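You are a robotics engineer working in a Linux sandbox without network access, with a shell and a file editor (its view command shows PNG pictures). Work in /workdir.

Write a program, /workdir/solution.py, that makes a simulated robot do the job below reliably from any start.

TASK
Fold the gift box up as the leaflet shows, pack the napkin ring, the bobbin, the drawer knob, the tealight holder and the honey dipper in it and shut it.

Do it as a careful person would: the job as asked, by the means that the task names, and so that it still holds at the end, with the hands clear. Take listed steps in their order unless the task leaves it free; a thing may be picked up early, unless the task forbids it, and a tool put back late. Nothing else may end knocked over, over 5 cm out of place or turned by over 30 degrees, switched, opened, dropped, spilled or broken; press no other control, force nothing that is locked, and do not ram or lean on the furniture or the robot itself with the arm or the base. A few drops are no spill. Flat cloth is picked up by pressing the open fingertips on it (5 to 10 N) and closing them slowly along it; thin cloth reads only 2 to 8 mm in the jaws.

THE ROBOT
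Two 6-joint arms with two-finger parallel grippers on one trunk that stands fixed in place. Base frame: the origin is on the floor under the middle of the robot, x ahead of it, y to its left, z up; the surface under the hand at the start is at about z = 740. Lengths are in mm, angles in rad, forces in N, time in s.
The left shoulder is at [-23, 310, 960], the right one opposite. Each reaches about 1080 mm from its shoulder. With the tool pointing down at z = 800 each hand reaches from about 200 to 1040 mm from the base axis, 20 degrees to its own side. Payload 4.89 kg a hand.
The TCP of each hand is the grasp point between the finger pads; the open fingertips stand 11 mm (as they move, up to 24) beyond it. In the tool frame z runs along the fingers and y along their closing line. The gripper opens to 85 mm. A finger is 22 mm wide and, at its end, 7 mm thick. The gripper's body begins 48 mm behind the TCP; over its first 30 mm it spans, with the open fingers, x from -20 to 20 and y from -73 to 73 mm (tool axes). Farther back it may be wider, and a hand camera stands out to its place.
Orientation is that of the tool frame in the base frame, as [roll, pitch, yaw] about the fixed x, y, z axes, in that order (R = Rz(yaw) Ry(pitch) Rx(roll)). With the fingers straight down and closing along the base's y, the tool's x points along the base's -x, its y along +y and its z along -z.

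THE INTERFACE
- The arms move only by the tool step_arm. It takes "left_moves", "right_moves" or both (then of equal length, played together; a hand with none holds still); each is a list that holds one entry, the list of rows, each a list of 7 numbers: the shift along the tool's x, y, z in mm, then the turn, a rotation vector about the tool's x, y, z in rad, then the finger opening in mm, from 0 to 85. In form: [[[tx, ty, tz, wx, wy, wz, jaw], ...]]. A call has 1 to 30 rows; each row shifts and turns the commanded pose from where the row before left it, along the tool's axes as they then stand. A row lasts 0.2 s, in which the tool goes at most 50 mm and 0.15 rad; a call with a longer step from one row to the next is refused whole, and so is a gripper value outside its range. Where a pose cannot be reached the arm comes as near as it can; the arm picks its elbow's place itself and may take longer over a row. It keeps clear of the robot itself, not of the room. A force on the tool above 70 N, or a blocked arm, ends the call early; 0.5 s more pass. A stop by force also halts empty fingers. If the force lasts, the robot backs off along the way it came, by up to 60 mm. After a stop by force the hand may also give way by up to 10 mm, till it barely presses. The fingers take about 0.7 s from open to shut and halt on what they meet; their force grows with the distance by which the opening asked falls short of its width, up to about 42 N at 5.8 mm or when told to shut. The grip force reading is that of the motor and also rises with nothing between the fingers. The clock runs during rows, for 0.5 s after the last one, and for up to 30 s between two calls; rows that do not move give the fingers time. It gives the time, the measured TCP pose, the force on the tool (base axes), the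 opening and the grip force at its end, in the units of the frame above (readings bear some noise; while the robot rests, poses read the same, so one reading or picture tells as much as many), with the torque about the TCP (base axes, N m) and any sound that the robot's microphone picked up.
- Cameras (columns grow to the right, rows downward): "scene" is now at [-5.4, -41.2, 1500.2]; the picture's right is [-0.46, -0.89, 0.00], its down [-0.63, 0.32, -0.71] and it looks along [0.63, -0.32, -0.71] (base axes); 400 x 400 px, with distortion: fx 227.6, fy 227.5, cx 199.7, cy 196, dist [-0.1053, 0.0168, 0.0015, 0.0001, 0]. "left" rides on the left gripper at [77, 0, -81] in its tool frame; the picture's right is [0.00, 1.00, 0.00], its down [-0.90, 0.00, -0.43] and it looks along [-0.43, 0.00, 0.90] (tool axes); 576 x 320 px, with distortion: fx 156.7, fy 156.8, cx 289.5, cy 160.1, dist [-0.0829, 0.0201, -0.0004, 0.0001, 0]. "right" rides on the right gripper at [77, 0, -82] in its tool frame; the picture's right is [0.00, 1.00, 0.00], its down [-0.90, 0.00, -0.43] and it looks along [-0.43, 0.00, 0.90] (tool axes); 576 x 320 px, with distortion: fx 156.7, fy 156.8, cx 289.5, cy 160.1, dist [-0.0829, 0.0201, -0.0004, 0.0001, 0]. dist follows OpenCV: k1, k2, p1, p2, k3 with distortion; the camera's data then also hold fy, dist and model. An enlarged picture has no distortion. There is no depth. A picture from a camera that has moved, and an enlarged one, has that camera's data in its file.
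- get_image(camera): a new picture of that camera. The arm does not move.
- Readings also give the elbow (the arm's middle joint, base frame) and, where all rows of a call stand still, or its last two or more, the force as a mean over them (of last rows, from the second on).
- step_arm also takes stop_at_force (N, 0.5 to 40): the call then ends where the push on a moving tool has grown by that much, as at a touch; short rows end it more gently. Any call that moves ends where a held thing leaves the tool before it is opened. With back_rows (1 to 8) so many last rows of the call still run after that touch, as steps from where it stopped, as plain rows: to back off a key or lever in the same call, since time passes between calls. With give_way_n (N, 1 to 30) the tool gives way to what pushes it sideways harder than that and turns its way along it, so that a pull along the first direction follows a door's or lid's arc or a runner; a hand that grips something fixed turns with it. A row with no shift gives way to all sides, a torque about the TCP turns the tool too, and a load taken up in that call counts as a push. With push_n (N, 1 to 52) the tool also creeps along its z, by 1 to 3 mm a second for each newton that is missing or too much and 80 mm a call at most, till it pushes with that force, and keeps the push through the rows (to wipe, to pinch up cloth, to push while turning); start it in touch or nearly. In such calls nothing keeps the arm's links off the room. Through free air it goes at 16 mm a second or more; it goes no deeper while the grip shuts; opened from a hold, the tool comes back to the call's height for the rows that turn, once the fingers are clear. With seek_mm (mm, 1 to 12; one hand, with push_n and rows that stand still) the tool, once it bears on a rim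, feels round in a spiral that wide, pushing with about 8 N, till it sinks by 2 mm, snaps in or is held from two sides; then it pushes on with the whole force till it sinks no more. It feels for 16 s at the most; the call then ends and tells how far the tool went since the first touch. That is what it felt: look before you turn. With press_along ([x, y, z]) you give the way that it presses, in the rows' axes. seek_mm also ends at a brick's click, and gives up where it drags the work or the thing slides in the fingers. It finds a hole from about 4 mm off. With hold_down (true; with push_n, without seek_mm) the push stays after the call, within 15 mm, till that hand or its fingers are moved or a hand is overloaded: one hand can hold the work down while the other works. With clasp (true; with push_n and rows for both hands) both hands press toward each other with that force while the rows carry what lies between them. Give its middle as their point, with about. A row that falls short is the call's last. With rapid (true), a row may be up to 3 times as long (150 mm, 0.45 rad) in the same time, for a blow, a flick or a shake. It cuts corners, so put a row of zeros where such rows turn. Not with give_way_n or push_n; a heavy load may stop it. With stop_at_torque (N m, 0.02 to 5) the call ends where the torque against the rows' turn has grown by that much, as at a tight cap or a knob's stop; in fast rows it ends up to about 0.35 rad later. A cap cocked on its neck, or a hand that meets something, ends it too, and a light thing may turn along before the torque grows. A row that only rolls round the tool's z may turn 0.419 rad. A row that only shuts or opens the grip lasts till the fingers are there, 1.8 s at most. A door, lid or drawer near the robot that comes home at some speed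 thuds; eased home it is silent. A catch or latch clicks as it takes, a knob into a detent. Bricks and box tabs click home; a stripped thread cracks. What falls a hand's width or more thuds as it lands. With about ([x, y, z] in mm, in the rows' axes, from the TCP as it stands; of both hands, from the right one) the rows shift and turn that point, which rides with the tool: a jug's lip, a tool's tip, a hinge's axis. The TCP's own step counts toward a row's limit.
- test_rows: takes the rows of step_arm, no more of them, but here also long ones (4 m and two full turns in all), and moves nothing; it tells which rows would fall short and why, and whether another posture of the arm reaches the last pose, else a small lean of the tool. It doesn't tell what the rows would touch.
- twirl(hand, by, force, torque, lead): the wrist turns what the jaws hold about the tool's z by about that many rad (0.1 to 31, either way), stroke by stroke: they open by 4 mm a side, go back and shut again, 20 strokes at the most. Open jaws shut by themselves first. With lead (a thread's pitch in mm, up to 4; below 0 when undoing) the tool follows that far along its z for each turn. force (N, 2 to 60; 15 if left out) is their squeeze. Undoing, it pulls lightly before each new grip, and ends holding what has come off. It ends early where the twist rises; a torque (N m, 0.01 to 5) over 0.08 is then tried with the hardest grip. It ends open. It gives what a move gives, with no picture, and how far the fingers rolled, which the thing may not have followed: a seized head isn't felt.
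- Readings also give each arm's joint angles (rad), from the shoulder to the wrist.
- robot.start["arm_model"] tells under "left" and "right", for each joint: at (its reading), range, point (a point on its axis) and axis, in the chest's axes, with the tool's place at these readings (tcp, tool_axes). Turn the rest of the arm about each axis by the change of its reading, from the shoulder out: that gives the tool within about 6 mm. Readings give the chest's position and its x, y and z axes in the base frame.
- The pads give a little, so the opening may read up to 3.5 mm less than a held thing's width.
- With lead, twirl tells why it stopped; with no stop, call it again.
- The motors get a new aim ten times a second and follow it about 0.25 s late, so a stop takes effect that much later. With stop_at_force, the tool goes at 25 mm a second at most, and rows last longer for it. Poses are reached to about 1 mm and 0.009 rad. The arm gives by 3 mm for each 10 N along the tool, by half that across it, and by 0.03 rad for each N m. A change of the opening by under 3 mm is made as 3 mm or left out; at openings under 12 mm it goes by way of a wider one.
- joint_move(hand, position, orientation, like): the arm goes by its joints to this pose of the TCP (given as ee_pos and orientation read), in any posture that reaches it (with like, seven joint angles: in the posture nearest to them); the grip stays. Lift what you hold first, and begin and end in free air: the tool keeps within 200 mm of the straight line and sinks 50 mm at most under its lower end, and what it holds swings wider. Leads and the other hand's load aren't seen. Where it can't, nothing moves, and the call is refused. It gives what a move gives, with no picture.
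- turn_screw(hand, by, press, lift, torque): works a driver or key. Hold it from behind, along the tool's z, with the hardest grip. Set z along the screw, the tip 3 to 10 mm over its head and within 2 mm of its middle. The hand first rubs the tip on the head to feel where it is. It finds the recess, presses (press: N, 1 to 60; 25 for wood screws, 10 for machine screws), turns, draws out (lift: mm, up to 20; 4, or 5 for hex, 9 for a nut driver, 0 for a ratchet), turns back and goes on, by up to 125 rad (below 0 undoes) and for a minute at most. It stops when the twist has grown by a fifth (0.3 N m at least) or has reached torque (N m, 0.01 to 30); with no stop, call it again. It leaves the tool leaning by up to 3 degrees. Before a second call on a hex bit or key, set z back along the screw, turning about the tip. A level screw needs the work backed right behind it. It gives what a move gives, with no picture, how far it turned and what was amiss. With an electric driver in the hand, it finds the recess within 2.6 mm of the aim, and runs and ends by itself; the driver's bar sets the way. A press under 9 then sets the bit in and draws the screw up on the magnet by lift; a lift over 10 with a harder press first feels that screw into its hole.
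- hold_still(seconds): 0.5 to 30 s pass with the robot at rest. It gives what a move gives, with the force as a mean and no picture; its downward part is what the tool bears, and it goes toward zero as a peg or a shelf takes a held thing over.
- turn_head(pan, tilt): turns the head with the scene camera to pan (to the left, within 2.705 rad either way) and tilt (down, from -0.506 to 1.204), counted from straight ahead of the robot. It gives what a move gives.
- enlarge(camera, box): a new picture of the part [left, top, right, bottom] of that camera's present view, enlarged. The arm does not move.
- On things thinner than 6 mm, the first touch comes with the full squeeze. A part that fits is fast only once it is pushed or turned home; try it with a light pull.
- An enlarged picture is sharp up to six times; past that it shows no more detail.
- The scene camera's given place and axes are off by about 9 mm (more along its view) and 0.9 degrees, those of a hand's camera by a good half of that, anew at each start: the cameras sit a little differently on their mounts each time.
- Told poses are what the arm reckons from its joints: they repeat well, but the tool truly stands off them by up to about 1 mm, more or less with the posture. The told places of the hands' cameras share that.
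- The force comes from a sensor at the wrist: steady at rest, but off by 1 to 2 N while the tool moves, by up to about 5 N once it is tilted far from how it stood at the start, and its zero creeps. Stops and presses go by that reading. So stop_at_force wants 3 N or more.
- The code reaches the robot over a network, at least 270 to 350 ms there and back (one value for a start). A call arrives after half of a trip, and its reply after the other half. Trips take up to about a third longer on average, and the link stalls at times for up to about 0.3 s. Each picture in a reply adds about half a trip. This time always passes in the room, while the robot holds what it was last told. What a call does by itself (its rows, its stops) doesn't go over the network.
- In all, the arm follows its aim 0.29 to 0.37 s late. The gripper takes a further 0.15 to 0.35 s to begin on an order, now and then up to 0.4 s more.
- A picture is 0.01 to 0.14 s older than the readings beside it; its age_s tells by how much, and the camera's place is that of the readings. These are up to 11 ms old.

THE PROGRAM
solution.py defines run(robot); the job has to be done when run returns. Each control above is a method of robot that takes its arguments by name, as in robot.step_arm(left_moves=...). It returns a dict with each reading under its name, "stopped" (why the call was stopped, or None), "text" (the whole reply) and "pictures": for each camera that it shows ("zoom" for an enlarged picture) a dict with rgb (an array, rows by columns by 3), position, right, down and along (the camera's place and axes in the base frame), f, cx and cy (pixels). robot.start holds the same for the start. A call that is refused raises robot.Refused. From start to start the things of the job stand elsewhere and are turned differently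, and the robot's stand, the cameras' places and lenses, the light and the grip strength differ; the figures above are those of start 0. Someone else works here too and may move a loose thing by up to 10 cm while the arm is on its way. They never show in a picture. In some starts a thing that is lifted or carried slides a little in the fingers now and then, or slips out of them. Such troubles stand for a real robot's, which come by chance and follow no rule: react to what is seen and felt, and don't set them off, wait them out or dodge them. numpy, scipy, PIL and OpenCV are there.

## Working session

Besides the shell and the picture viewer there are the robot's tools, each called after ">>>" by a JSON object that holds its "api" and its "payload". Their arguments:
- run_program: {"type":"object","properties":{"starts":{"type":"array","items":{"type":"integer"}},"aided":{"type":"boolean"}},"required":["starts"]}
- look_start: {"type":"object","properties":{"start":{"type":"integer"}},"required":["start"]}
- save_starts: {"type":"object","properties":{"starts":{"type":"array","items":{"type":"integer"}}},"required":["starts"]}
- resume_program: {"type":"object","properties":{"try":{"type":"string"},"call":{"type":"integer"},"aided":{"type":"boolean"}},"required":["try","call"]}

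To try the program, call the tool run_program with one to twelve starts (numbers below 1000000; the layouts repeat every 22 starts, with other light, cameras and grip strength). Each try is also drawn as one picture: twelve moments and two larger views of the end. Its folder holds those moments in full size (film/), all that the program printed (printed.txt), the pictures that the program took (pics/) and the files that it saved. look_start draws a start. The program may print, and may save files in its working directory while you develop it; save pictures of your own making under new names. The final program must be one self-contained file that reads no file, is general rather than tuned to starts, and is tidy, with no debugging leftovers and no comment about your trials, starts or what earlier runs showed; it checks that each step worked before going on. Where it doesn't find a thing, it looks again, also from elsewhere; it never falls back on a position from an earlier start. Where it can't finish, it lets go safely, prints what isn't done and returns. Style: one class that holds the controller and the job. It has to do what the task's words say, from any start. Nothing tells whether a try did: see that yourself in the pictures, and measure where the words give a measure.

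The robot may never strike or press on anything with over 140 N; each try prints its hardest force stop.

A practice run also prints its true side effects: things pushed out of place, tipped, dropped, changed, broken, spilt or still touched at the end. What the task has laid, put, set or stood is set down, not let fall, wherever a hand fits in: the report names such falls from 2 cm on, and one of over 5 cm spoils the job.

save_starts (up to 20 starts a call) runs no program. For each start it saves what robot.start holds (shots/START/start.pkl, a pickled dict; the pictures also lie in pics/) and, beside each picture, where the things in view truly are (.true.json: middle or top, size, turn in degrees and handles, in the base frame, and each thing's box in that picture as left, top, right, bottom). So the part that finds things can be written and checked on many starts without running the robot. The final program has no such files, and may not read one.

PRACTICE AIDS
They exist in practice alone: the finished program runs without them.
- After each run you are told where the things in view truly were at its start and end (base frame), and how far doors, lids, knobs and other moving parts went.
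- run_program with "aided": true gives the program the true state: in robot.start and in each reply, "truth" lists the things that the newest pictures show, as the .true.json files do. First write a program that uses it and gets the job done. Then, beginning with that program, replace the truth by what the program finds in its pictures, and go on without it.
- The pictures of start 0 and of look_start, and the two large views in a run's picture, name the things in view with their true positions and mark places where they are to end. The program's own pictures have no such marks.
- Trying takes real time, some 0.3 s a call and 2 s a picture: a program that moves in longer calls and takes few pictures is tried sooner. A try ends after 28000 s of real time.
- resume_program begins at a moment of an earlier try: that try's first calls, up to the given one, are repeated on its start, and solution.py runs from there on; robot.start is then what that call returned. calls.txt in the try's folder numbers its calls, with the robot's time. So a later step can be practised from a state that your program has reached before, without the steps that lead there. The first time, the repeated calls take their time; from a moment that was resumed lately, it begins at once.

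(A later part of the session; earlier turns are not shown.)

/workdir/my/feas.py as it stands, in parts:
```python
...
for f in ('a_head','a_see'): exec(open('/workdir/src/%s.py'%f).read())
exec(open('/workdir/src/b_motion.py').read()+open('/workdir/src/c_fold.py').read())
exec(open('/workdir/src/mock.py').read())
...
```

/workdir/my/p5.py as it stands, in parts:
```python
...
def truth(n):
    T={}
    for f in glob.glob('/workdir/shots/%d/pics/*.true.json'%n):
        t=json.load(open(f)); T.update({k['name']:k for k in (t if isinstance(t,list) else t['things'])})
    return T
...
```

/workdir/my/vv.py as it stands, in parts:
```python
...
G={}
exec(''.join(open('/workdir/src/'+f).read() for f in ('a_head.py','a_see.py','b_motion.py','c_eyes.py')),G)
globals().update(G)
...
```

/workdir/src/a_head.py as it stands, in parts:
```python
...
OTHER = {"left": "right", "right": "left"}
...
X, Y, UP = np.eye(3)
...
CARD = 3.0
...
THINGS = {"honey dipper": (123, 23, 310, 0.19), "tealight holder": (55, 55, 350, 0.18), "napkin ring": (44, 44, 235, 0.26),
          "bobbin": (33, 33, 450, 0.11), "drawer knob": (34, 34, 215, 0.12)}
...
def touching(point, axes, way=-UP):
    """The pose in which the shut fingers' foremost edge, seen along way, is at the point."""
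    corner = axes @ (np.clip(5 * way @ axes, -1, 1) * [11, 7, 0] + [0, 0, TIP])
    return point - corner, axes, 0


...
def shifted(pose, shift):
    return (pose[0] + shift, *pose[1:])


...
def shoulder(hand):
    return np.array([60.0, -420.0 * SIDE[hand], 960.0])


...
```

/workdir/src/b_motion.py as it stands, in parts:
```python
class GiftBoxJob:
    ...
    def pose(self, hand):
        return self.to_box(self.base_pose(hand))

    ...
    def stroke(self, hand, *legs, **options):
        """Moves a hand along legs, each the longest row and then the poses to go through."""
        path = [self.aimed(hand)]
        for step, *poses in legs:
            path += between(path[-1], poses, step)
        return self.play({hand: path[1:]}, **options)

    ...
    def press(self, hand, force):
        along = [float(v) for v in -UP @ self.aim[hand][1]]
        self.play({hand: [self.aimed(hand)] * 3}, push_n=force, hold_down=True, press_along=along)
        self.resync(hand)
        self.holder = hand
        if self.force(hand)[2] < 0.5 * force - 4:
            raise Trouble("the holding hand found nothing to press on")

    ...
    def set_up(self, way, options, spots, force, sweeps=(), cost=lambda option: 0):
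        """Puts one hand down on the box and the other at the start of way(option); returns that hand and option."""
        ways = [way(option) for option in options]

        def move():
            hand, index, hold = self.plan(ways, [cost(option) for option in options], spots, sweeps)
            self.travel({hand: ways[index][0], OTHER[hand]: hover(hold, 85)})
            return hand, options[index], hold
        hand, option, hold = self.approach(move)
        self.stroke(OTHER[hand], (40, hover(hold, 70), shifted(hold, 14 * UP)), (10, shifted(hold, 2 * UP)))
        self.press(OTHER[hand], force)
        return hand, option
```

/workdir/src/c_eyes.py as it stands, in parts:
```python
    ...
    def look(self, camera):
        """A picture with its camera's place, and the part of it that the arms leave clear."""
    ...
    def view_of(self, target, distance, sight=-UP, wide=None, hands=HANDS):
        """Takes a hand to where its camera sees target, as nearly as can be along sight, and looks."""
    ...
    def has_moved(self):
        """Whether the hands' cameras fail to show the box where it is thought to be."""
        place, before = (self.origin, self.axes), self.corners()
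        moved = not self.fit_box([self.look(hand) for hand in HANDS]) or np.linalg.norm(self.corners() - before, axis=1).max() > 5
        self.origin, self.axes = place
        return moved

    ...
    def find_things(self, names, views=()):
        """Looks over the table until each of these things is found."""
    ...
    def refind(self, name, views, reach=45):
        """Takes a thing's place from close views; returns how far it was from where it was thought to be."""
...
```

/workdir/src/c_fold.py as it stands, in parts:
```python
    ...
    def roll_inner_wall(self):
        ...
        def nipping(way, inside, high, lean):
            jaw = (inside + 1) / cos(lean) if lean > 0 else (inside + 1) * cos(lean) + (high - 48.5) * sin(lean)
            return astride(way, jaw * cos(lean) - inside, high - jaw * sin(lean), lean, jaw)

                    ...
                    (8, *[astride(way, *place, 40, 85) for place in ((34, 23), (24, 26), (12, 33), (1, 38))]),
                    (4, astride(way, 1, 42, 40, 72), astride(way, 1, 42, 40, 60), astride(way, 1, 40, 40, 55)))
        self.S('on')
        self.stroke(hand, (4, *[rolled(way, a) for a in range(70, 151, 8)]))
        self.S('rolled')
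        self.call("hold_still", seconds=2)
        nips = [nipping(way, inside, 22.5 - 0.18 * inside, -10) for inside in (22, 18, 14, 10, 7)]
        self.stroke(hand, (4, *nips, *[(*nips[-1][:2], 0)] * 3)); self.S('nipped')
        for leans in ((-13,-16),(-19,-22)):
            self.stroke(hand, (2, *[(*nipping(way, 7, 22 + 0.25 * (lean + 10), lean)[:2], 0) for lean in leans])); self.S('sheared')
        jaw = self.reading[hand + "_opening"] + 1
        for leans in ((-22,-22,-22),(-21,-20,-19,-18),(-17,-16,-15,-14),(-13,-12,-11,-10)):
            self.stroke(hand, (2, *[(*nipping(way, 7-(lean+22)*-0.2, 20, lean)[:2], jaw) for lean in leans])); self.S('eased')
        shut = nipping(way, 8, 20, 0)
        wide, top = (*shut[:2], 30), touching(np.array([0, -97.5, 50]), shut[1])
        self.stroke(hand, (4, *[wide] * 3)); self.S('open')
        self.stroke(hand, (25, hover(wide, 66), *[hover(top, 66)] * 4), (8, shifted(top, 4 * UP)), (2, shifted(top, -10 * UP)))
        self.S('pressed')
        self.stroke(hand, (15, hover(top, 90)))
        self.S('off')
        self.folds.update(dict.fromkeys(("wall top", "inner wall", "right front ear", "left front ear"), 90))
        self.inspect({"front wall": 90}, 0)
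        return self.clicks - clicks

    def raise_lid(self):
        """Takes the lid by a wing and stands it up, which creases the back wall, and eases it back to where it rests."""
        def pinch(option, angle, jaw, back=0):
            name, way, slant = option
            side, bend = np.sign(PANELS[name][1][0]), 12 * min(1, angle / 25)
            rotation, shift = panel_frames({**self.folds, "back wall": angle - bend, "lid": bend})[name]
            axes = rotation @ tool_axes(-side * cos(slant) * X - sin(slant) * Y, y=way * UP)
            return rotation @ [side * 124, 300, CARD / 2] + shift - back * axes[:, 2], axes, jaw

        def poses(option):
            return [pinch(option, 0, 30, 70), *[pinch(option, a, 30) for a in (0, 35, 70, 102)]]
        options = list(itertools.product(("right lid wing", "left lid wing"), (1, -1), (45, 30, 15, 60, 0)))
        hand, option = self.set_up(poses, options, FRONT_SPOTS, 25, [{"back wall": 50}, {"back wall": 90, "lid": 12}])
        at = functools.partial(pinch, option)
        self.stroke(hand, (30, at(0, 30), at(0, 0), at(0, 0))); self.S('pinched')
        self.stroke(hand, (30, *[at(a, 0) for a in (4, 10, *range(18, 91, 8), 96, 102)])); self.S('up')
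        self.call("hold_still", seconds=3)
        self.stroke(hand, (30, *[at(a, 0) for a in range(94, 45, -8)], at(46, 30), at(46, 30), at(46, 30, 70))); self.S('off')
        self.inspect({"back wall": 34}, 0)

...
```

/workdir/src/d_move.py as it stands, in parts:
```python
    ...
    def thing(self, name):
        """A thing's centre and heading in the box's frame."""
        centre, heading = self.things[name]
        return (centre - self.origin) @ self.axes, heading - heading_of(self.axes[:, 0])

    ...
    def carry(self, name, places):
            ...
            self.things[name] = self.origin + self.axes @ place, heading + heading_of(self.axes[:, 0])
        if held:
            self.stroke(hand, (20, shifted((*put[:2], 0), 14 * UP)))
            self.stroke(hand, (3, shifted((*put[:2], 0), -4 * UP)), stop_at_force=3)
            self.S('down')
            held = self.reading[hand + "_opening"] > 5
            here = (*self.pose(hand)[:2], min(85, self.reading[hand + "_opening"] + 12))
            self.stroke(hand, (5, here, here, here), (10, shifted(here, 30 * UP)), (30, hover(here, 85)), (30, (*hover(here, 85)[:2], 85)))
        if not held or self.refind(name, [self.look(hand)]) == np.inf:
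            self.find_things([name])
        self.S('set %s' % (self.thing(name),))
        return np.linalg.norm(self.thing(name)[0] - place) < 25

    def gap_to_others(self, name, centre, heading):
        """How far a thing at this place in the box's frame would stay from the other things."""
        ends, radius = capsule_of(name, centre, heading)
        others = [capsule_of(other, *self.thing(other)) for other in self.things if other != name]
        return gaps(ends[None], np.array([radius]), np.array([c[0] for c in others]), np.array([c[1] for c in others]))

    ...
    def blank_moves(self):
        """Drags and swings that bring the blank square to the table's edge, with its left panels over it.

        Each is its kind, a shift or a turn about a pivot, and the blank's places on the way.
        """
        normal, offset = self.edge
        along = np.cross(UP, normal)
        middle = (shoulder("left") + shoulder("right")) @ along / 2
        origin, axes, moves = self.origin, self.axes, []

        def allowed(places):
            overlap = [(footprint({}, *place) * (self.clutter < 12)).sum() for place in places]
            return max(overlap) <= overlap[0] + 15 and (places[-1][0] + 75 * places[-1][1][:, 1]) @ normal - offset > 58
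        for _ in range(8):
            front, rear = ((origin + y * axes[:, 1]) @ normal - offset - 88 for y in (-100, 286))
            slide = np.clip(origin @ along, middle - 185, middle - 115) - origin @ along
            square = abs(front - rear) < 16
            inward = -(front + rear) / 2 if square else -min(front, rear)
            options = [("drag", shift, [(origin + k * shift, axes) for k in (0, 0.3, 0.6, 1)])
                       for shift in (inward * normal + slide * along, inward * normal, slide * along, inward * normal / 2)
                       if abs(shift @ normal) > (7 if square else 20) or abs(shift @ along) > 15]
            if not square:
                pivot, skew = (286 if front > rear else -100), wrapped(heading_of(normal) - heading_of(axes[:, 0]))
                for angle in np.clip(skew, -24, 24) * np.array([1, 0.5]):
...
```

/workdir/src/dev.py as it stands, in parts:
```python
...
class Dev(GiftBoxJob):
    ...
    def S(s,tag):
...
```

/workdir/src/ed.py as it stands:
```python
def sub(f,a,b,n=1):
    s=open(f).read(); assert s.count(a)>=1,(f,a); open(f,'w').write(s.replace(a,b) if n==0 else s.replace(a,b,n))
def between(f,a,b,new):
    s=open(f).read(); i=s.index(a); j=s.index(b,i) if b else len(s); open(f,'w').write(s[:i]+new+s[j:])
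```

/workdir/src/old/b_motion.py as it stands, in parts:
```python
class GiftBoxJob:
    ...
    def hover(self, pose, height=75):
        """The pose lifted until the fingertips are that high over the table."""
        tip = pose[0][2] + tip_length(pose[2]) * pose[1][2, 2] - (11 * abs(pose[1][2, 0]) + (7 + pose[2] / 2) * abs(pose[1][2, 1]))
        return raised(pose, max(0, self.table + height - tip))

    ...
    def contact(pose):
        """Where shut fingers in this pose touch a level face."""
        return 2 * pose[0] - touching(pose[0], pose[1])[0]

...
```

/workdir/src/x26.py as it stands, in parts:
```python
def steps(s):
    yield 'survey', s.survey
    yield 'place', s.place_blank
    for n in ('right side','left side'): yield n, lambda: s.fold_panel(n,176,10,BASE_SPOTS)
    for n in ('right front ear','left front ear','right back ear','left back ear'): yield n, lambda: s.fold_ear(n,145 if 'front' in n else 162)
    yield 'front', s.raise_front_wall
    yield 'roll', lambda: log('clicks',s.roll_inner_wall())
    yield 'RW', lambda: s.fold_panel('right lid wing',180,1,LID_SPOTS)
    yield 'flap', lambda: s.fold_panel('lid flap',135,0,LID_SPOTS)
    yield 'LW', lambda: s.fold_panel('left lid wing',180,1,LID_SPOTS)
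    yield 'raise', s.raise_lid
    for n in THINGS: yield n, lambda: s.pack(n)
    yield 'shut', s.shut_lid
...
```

```bash
cd /workdir/src; python3 - <<'EOF'
from ed import *
f='c_fold.py'
between(f,"        for leans in ((-13,-16)","        self.S('pressed')",'''        sheared = [(*nipping(way, 7, 22 + 0.25 * (lean + 10), lean)[:2], 0) for lean in (-13, -16, -19)]
        self.stroke(hand, (2, *sheared, sheared[-1])); self.S('sheared')
        jaw = self.reading[hand + "_opening"] + 1
        eased = [(*nipping(way, 11 + 0.2 * lean, 20, lean)[:2], jaw) for lean in (-19, -19, *range(-19, -7, 1 if self.clicks == clicks else 4))]
        wide = (*nipping(way, 8, 20, 0)[:2], 30)
        top = touching(np.array([0, -97.5, 50]), wide[1])
        self.stroke(hand, (2, *eased), (4, wide, wide)); self.S('open')
        self.stroke(hand, (25, hover(wide, 66), *[hover(top, 66)] * 4), (8, shifted(top, 4 * UP)), (2, shifted(top, -8 * UP)))
''')
sub(f,"[side * 124, 300, CARD / 2]","[side * 124, min(300, 370 - 1.5 * slant), CARD / 2]")
sub(f,"(45, 30, 15, 60, 0)","(45, 30, 15, 60)")
sub(f,'{"back wall": 90, "lid": 12}])','{"back wall": 90, "lid": 12}], lambda option: abs(option[2] - 40) / 6)')
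sub('c_eyes.py','axis=1).max() > 5','axis=1).max() > 8')
f='d_move.py'
sub(f,'''        middle = (shoulder("left") + shoulder("right")) @ along / 2
''','''        handy = -135 - 140 * normal[1]
''')
sub(f,"np.clip(origin @ along, middle - 185, middle - 115)","np.clip(origin @ along, handy - 12, handy + 12)")
between(f,'        if not held or self.refind(name','    def gap_to_others','''        if held and place[2] > 14:
            self.peer(); self.S('set %s %s' % (name, ((self.truth[name]['centre'] - self.things[name][0]) @ self.axes)))
            return True
        if not held or self.refind(name, [self.look(hand)]) == np.inf:
            self.find_things([name])
        self.S('set %s' % (self.thing(name),))
        return np.linalg.norm(self.thing(name)[0] - place) < 25

    def peer(self):
        return self.view_of(np.zeros(3), 235, wide=Y)

''')
sub('b_motion.py','''        self.press(OTHER[hand], force)
''','''        self.S('over hold'); self.press(OTHER[hand], force); self.S('held %s' % (contact(self.pose(OTHER[hand])) - contact(hold)))
''')
sub('x26.py',"    for n in THINGS:","    yield 'empty', s.peer\n    for n in THINGS:")
EOF
./go.sh x26.py
```

```text
(no output)
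```

>>> {"api": "run_program", "payload": {"starts": [0,3,10,19], "aided": true}}

```text
start 0: the program ran to its end; ended at 648 s after 286 calls; force stops 2, the hardest at 89 N; side effects: none; picture: runs/068_start0/film.png
truly, at the start (base frame, mm): gift box middle [631.0, -224.0, 742.0], turned 11.0 degrees; napkin ring middle [700.0, -628.0, 751.0], turned -143.0 degrees; gift box inside top [631.0, -222.0, 743.0], turned 11.0 degrees; bobbin middle [533.0, -509.0, 752.0], turned -94.0 degrees; drawer knob middle [722.0, -516.0, 752.0], turned 5.0 degrees; tealight holder middle [903.0, -484.0, 751.0], turned 19.0 degrees; honey dipper middle [893.0, -601.0, 751.0], turned 82.0 degrees; gift box left lid wing middle [474.0, 0.0, 741.0], turned to 0.0 degrees (shut 90.0, open 0.0); gift box left back ear middle [489.0, -124.0, 742.0], turned to -0.0 degrees (shut 90.0, open 0.0); gift box lid middle [584.0, 18.0, 741.0], turned to 0.1 degrees (shut 90.0, open 0.0); gift box back wall middle [607.0, -100.0, 742.0], turned to -0.1 degrees (shut 90.0, open 0.0); gift box left side middle [512.0, -247.0, 742.0], turned to -0.0 degrees (shut 90.0, open 0.0); gift box lid flap middle [561.0, 132.0, 741.0], turned to -0.0 degrees (shut 90.0, open 0.0); gift box left front ear middle [537.0, -372.0, 742.0], turned to -0.0 degrees (shut 90.0, open 0.0); gift box inner wall middle [666.0, -400.0, 742.0], turned to 0.0 degrees (shut 90.0, open 0.0); gift box right lid wing middle [692.0, 43.0, 741.0], turned to 0.0 degrees (shut 90.0, open 0.0)
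truly, at the end (base frame, mm): gift box middle [584.0, -117.0, 742.0], turned 14.0 degrees; napkin ring middle [623.0, -94.0, 754.0], turned -78.0 degrees; gift box inside top [584.0, -115.0, 743.0], turned 14.0 degrees; bobbin middle [569.0, -171.0, 756.0], turned 10.0 degrees; drawer knob middle [628.0, -153.0, 756.0], turned 80.0 degrees; tealight holder middle [541.0, -117.0, 755.0], turned 78.0 degrees; honey dipper middle [569.0, -52.0, 754.0], turned -166.0 degrees; vane middle [545.0, 433.0, 768.0], turned -90.0 degrees; vane hub middle [570.0, 605.0, 749.0], turned -90.0 degrees; vane middle [601.0, 433.0, 768.0], turned -90.0 degrees
truly, parts that move: gift box left lid wing turns from 90 (shut) to 0 (open) degrees: 0 at the start, 0 to 172 on the way, 96.1 at the end; gift box left back ear turns from 90 (shut) to 0 (open) degrees: -0 at the start, -77.2 to 157.5 on the way, 89 at the end; gift box lid turns from 90 (shut) to 0 (open) degrees: 0.1 at the start, -0.6 to 82 on the way, 58.7 at the end; gift box back wall turns from 90 (shut) to 0 (open) degrees: -0.1 at the start, -0.1 to 90.5 on the way, 81.2 at the end; gift box left side turns from 90 (shut) to 0 (open) degrees: -0 at the start, -0 to 160.4 on the way, 89.8 at the end; gift box lid flap turns from 90 (shut) to 0 (open) degrees: -0 at the start, -0 to 128.2 on the way, 65.7 at the end; gift box left front ear turns from 90 (shut) to 0 (open) degrees: -0 at the start, -77.3 to 141.8 on the way, 89.7 at the end; gift box inner wall turns from 90 (shut) to 0 (open) degrees: 0 at the start, 0 to 98.6 on the way, 84.1 at the end

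start 3: the program ran to its end; ended at 76 s after 40 calls; force stops 0; side effects: none; picture: runs/068_start3/film.png
truly, at the start (base frame, mm): gift box middle [753.0, 306.0, 741.0], turned 39.0 degrees; napkin ring middle [921.0, 231.0, 754.0], turned 8.0 degrees; gift box inside top [752.0, 308.0, 743.0], turned 39.0 degrees; bobbin middle [955.0, 328.0, 752.0], turned 171.0 degrees; drawer knob middle [951.0, 115.0, 752.0], turned -108.0 degrees; tealight holder middle [1038.0, 282.0, 751.0], turned 34.0 degrees; honey dipper middle [774.0, 54.0, 751.0], turned 35.0 degrees; gift box lid middle [599.0, 499.0, 741.0], turned to 0.0 degrees (shut 90.0, open 0.0); gift box back wall middle [674.0, 405.0, 741.0], turned to -0.0 degrees (shut 90.0, open 0.0); gift box right lid wing middle [683.0, 571.0, 741.0], turned to 0.0 degrees (shut 90.0, open 0.0); gift box left lid wing middle [510.0, 432.0, 741.0], turned to 0.0 degrees (shut 90.0, open 0.0); gift box right back ear middle [768.0, 479.0, 741.0], turned to 0.0 degrees (shut 90.0, open 0.0); gift box left back ear middle [580.0, 329.0, 741.0], turned to 0.0 degrees (shut 90.0, open 0.0); gift box lid flap middle [526.0, 589.0, 741.0], turned to 0.0 degrees (shut 90.0, open 0.0); gift box right side middle [847.0, 382.0, 741.0], turned to 0.0 degrees (shut 90.0, open 0.0); gift box left side middle [658.0, 231.0, 741.0], turned to 0.0 degrees (shut 90.0, open 0.0)
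truly, at the end (base frame, mm): gift box middle [753.0, 306.0, 742.0], turned 39.0 degrees; napkin ring middle [917.0, 34.0, 751.0], turned 8.0 degrees; gift box inside top [752.0, 308.0, 743.0], turned 39.0 degrees; bobbin middle [955.0, 328.0, 752.0], turned 171.0 degrees; drawer knob middle [951.0, 115.0, 752.0], turned -108.0 degrees; tealight holder middle [1038.0, 282.0, 751.0], turned 34.0 degrees; honey dipper middle [872.0, -28.0, 751.0], turned -9.0 degrees; gift box inner wall middle [865.0, 166.0, 742.0], turned to -0.0 degrees (shut 90.0, open 0.0); gift box left front ear middle [738.0, 132.0, 742.0], turned to -0.0 degrees (shut 90.0, open 0.0); gift box wall top middle [848.0, 187.0, 741.0], turned to 0.0 degrees (shut 90.0, open 0.0); gift box front wall middle [831.0, 208.0, 742.0], turned to -0.0 degrees (shut 90.0, open 0.0); gift box right front ear middle [926.0, 282.0, 742.0], turned to -0.0 degrees (shut 90.0, open 0.0); gift box left side middle [658.0, 231.0, 742.0], turned to 0.0 degrees (shut 90.0, open 0.0); gift box lid flap middle [526.0, 589.0, 741.0], turned to 0.0 degrees (shut 90.0, open 0.0); gift box left lid wing middle [510.0, 432.0, 741.0], turned to 0.0 degrees (shut 90.0, open 0.0); gift box right side middle [847.0, 382.0, 742.0], turned to 0.0 degrees (shut 90.0, open 0.0)
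truly, parts that move: gift box lid turns from 90 (shut) to 0 (open) degrees: 0 at the start, 0 to 0 on the way, 0 at the end; gift box back wall turns from 90 (shut) to 0 (open) degrees: -0 at the start, -0 to -0 on the way, 0 at the end; gift box right lid wing turns from 90 (shut) to 0 (open) degrees: 0 at the start, 0 to 0 on the way, 0 at the end; gift box left lid wing turns from 90 (shut) to 0 (open) degrees: 0 at the start, 0 to 0 on the way, 0 at the end; gift box right back ear turns from 90 (shut) to 0 (open) degrees: 0 at the start, 0 to 0 on the way, 0 at the end; gift box left back ear turns from 90 (shut) to 0 (open) degrees: 0 at the start, 0 to 0 on the way, 0 at the end; gift box lid flap turns from 90 (shut) to 0 (open) degrees: 0 at the start, 0 to 0 on the way, 0 at the end; gift box right side turns from 90 (shut) to 0 (open) degrees: 0 at the start, 0 to 0 on the way, 0 at the end

start 10: the program ran to its end; ended at 791 s after 322 calls; force stops 1, the hardest at 70 N; side effects: none; picture: runs/068_start10/film.png
truly, at the start (base frame, mm): gift box middle [576.0, 468.0, 742.0], turned 68.0 degrees; napkin ring middle [876.0, 293.0, 751.0], turned 143.0 degrees; gift box inside top [575.0, 468.0, 743.0], turned 68.0 degrees; bobbin middle [999.0, 379.0, 752.0], turned 4.0 degrees; drawer knob middle [972.0, 251.0, 752.0], turned -117.0 degrees; tealight holder middle [923.0, 178.0, 751.0], turned -179.0 degrees; honey dipper middle [822.0, 80.0, 751.0], turned 81.0 degrees; gift box back wall middle [460.0, 515.0, 742.0], turned to -0.1 degrees (shut 90.0, open 0.0); gift box left back ear middle [415.0, 404.0, 742.0], turned to -0.0 degrees (shut 90.0, open 0.0); gift box left side middle [531.0, 356.0, 742.0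], turned to -0.0 degrees (shut 90.0, open 0.0); gift box right back ear middle [506.0, 627.0, 742.0], turned to -0.0 degrees (shut 90.0, open 0.0); gift box right side middle [622.0, 579.0, 742.0], turned to -0.0 degrees (shut 90.0, open 0.0); gift box lid middle [348.0, 561.0, 741.0], turned to 0.1 degrees (shut 90.0, open 0.0); gift box front wall middle [693.0, 420.0, 742.0], turned to -0.0 degrees (shut 90.0, open 0.0); gift box left lid wing middle [303.0, 459.0, 741.0], turned to 0.0 degrees (shut 90.0, open 0.0); gift box left front ear middle [649.0, 308.0, 742.0], turned to -0.0 degrees (shut 90.0, open 0.0)
truly, at the end (base frame, mm): gift box middle [625.0, 282.0, 741.0], turned 29.0 degrees; napkin ring middle [655.0, 311.0, 754.0], turned 131.0 degrees; gift box inside top [624.0, 283.0, 743.0], turned 29.0 degrees; bobbin middle [623.0, 232.0, 755.0], turned -52.0 degrees; drawer knob middle [677.0, 263.0, 755.0], turned -163.0 degrees; honey dipper middle [604.0, 340.0, 754.0], turned -150.0 degrees; gift box left back ear middle [517.0, 331.0, 766.0], turned to 95.1 degrees (shut 90.0, open 0.0); gift box back wall middle [576.0, 371.0, 766.0], turned to 88.0 degrees (shut 90.0, open 0.0)
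truly, parts that move: gift box back wall turns from 90 (shut) to 0 (open) degrees: -0.1 at the start, -0.1 to 91.5 on the way, 88 at the end; gift box left back ear turns from 90 (shut) to 0 (open) degrees: -0 at the start, -76.6 to 157.4 on the way, 95.1 at the end; gift box left side turns from 90 (shut) to 0 (open) degrees: -0 at the start, -0 to 160.2 on the way, 88.6 at the end; gift box right back ear turns from 90 (shut) to 0 (open) degrees: -0 at the start, -78.9 to -0 on the way, -43.6 at the end; gift box right side turns from 90 (shut) to 0 (open) degrees: -0 at the start, -0 to 161.2 on the way, 87.1 at the end; gift box lid turns from 90 (shut) to 0 (open) degrees: 0.1 at the start, -0.6 to 89.8 on the way, 89.4 at the end; gift box front wall turns from 90 (shut) to 0 (open) degrees: -0 at the start, -0 to 93.6 on the way, 20.4 at the end; gift box left lid wing turns from 90 (shut) to 0 (open) degrees: 0 at the start, 0 to 172 on the way, 97.4 at the end

start 19: the program ran to its end; ended at 667 s after 287 calls; force stops 1, the hardest at 175 N; side effects: none; picture: runs/068_start19/film.png
truly, at the start (base frame, mm): gift box middle [698.0, -213.0, 741.0], turned -2.0 degrees; napkin ring middle [708.0, -513.0, 751.0], turned 176.0 degrees; gift box inside top [698.0, -211.0, 743.0], turned -2.0 degrees; bobbin middle [540.0, -464.0, 752.0], turned -68.0 degrees; drawer knob middle [755.0, -591.0, 752.0], turned 63.0 degrees; tealight holder middle [794.0, -505.0, 751.0], turned 171.0 degrees; honey dipper middle [880.0, -387.0, 751.0], turned 97.0 degrees; gift box left back ear middle [582.0, -84.0, 741.0], turned to 0.0 degrees (shut 90.0, open 0.0); gift box left lid wing middle [596.0, 40.0, 741.0], turned to 0.0 degrees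 (shut 90.0, open 0.0); gift box back wall middle [703.0, -87.0, 741.0], turned to -0.0 degrees (shut 90.0, open 0.0); gift box lid middle [707.0, 33.0, 741.0], turned to 0.0 degrees (shut 90.0, open 0.0); gift box left side middle [578.0, -209.0, 741.0], turned to 0.0 degrees (shut 90.0, open 0.0); gift box lid flap middle [711.0, 149.0, 741.0], turned to 0.0 degrees (shut 90.0, open 0.0); gift box right lid wing middle [818.0, 32.0, 741.0], turned to 0.0 degrees (shut 90.0, open 0.0); gift box right back ear middle [823.0, -92.0, 741.0], turned to 0.0 degrees (shut 90.0, open 0.0); gift box left front ear middle [573.0, -336.0, 741.0], turned to -0.0 degrees (shut 90.0, open 0.0)
truly, at the end (base frame, mm): gift box middle [569.0, -137.0, 741.0], turned 7.0 degrees; napkin ring middle [609.0, -125.0, 754.0], turned -132.0 degrees; gift box inside top [569.0, -136.0, 743.0], turned 7.0 degrees; bobbin middle [547.0, -190.0, 755.0], turned -105.0 degrees; drawer knob middle [610.0, -180.0, 755.0], turned 130.0 degrees; tealight holder middle [527.0, -138.0, 754.0], turned 152.0 degrees; honey dipper middle [560.0, -78.0, 754.0], turned -172.0 degrees; gift box inner wall middle [586.0, -262.0, 790.0], turned to 48.5 degrees (shut 90.0, open 0.0); gift box wall top middle [588.0, -279.0, 770.0], turned to 56.1 degrees (shut 90.0, open 0.0); gift box front wall middle [585.0, -258.0, 754.0], turned to 31.2 degrees (shut 90.0, open 0.0); gift box left front ear middle [515.0, -246.0, 766.0], turned to 85.1 degrees (shut 90.0, open 0.0); gift box right front ear middle [649.0, -228.0, 766.0], turned to 85.1 degrees (shut 90.0, open 0.0); gift box left side middle [474.0, -150.0, 766.0], turned to 89.8 degrees (shut 90.0, open 0.0); gift box right side middle [665.0,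 -125.0, 766.0], turned to 89.9 degrees (shut 90.0, open 0.0); gift box lid flap middle [532.0, 150.0, 902.0], turned to 66.7 degrees (shut 90.0, open 0.0); gift box lid middle [541.0, 81.0, 822.0], turned to 14.9 degrees (shut 90.0, open 0.0)
truly, parts that move: gift box left back ear turns from 90 (shut) to 0 (open) degrees: 0 at the start, -77.4 to 158.5 on the way, 85.5 at the end; gift box left lid wing turns from 90 (shut) to 0 (open) degrees: 0 at the start, 0 to 172 on the way, 96.4 at the end; gift box back wall turns from 90 (shut) to 0 (open) degrees: -0 at the start, -0.1 to 24 on the way, 24 at the end; gift box lid turns from 90 (shut) to 0 (open) degrees: 0 at the start, -0.6 to 35.9 on the way, 14.9 at the end; gift box left side turns from 90 (shut) to 0 (open) degrees: 0 at the start, 0 to 160.4 on the way, 89.8 at the end; gift box lid flap turns from 90 (shut) to 0 (open) degrees: 0 at the start, 0 to 130 on the way, 66.7 at the end; gift box right lid wing turns from 90 (shut) to 0 (open) degrees: 0 at the start, 0 to 172 on the way, 97.2 at the end; gift box right back ear turns from 90 (shut) to 0 (open) degrees: 0 at the start, -78.5 to 158.1 on the way, 85.6 at the end
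```

```bash
cd /workdir; ls; ls src; wc -l src/*.py; cat my/lg.sh; ls runs | tail -8
```

```text
__pycache__
log.txt
my
pics
runs
shots
solution.py
src
start0
a_head.py
a_see.py
b_motion.py
c_eyes.py
c_fold.py
d_move.py
dev.py
ed.py
go.sh
mk.sh
mock.py
old
x25.py
x26.py
  281 src/a_head.py
  233 src/a_see.py
  294 src/b_motion.py
  199 src/c_eyes.py
  246 src/c_fold.py
  229 src/d_move.py
   70 src/dev.py
    4 src/ed.py
   28 src/mock.py
    6 src/x25.py
   26 src/x26.py
 1616 total
#!/bin/bash
# lg.sh run from [to]: short log
sed -n "/^== $2/,/^== ${3:-NEVER}/p" /workdir/runs/$1/log.txt | sed -E 's/ \[[0-9. ]+\] d\[/ d[/; s/  +/ /g; s/\[ /[/g' | grep -v '^ *[~^]*$' | cut -c1-${W:-170}
064_start4
065_start16
066_start16
067_start16
068_start0
068_start10
068_start19
068_start3
```

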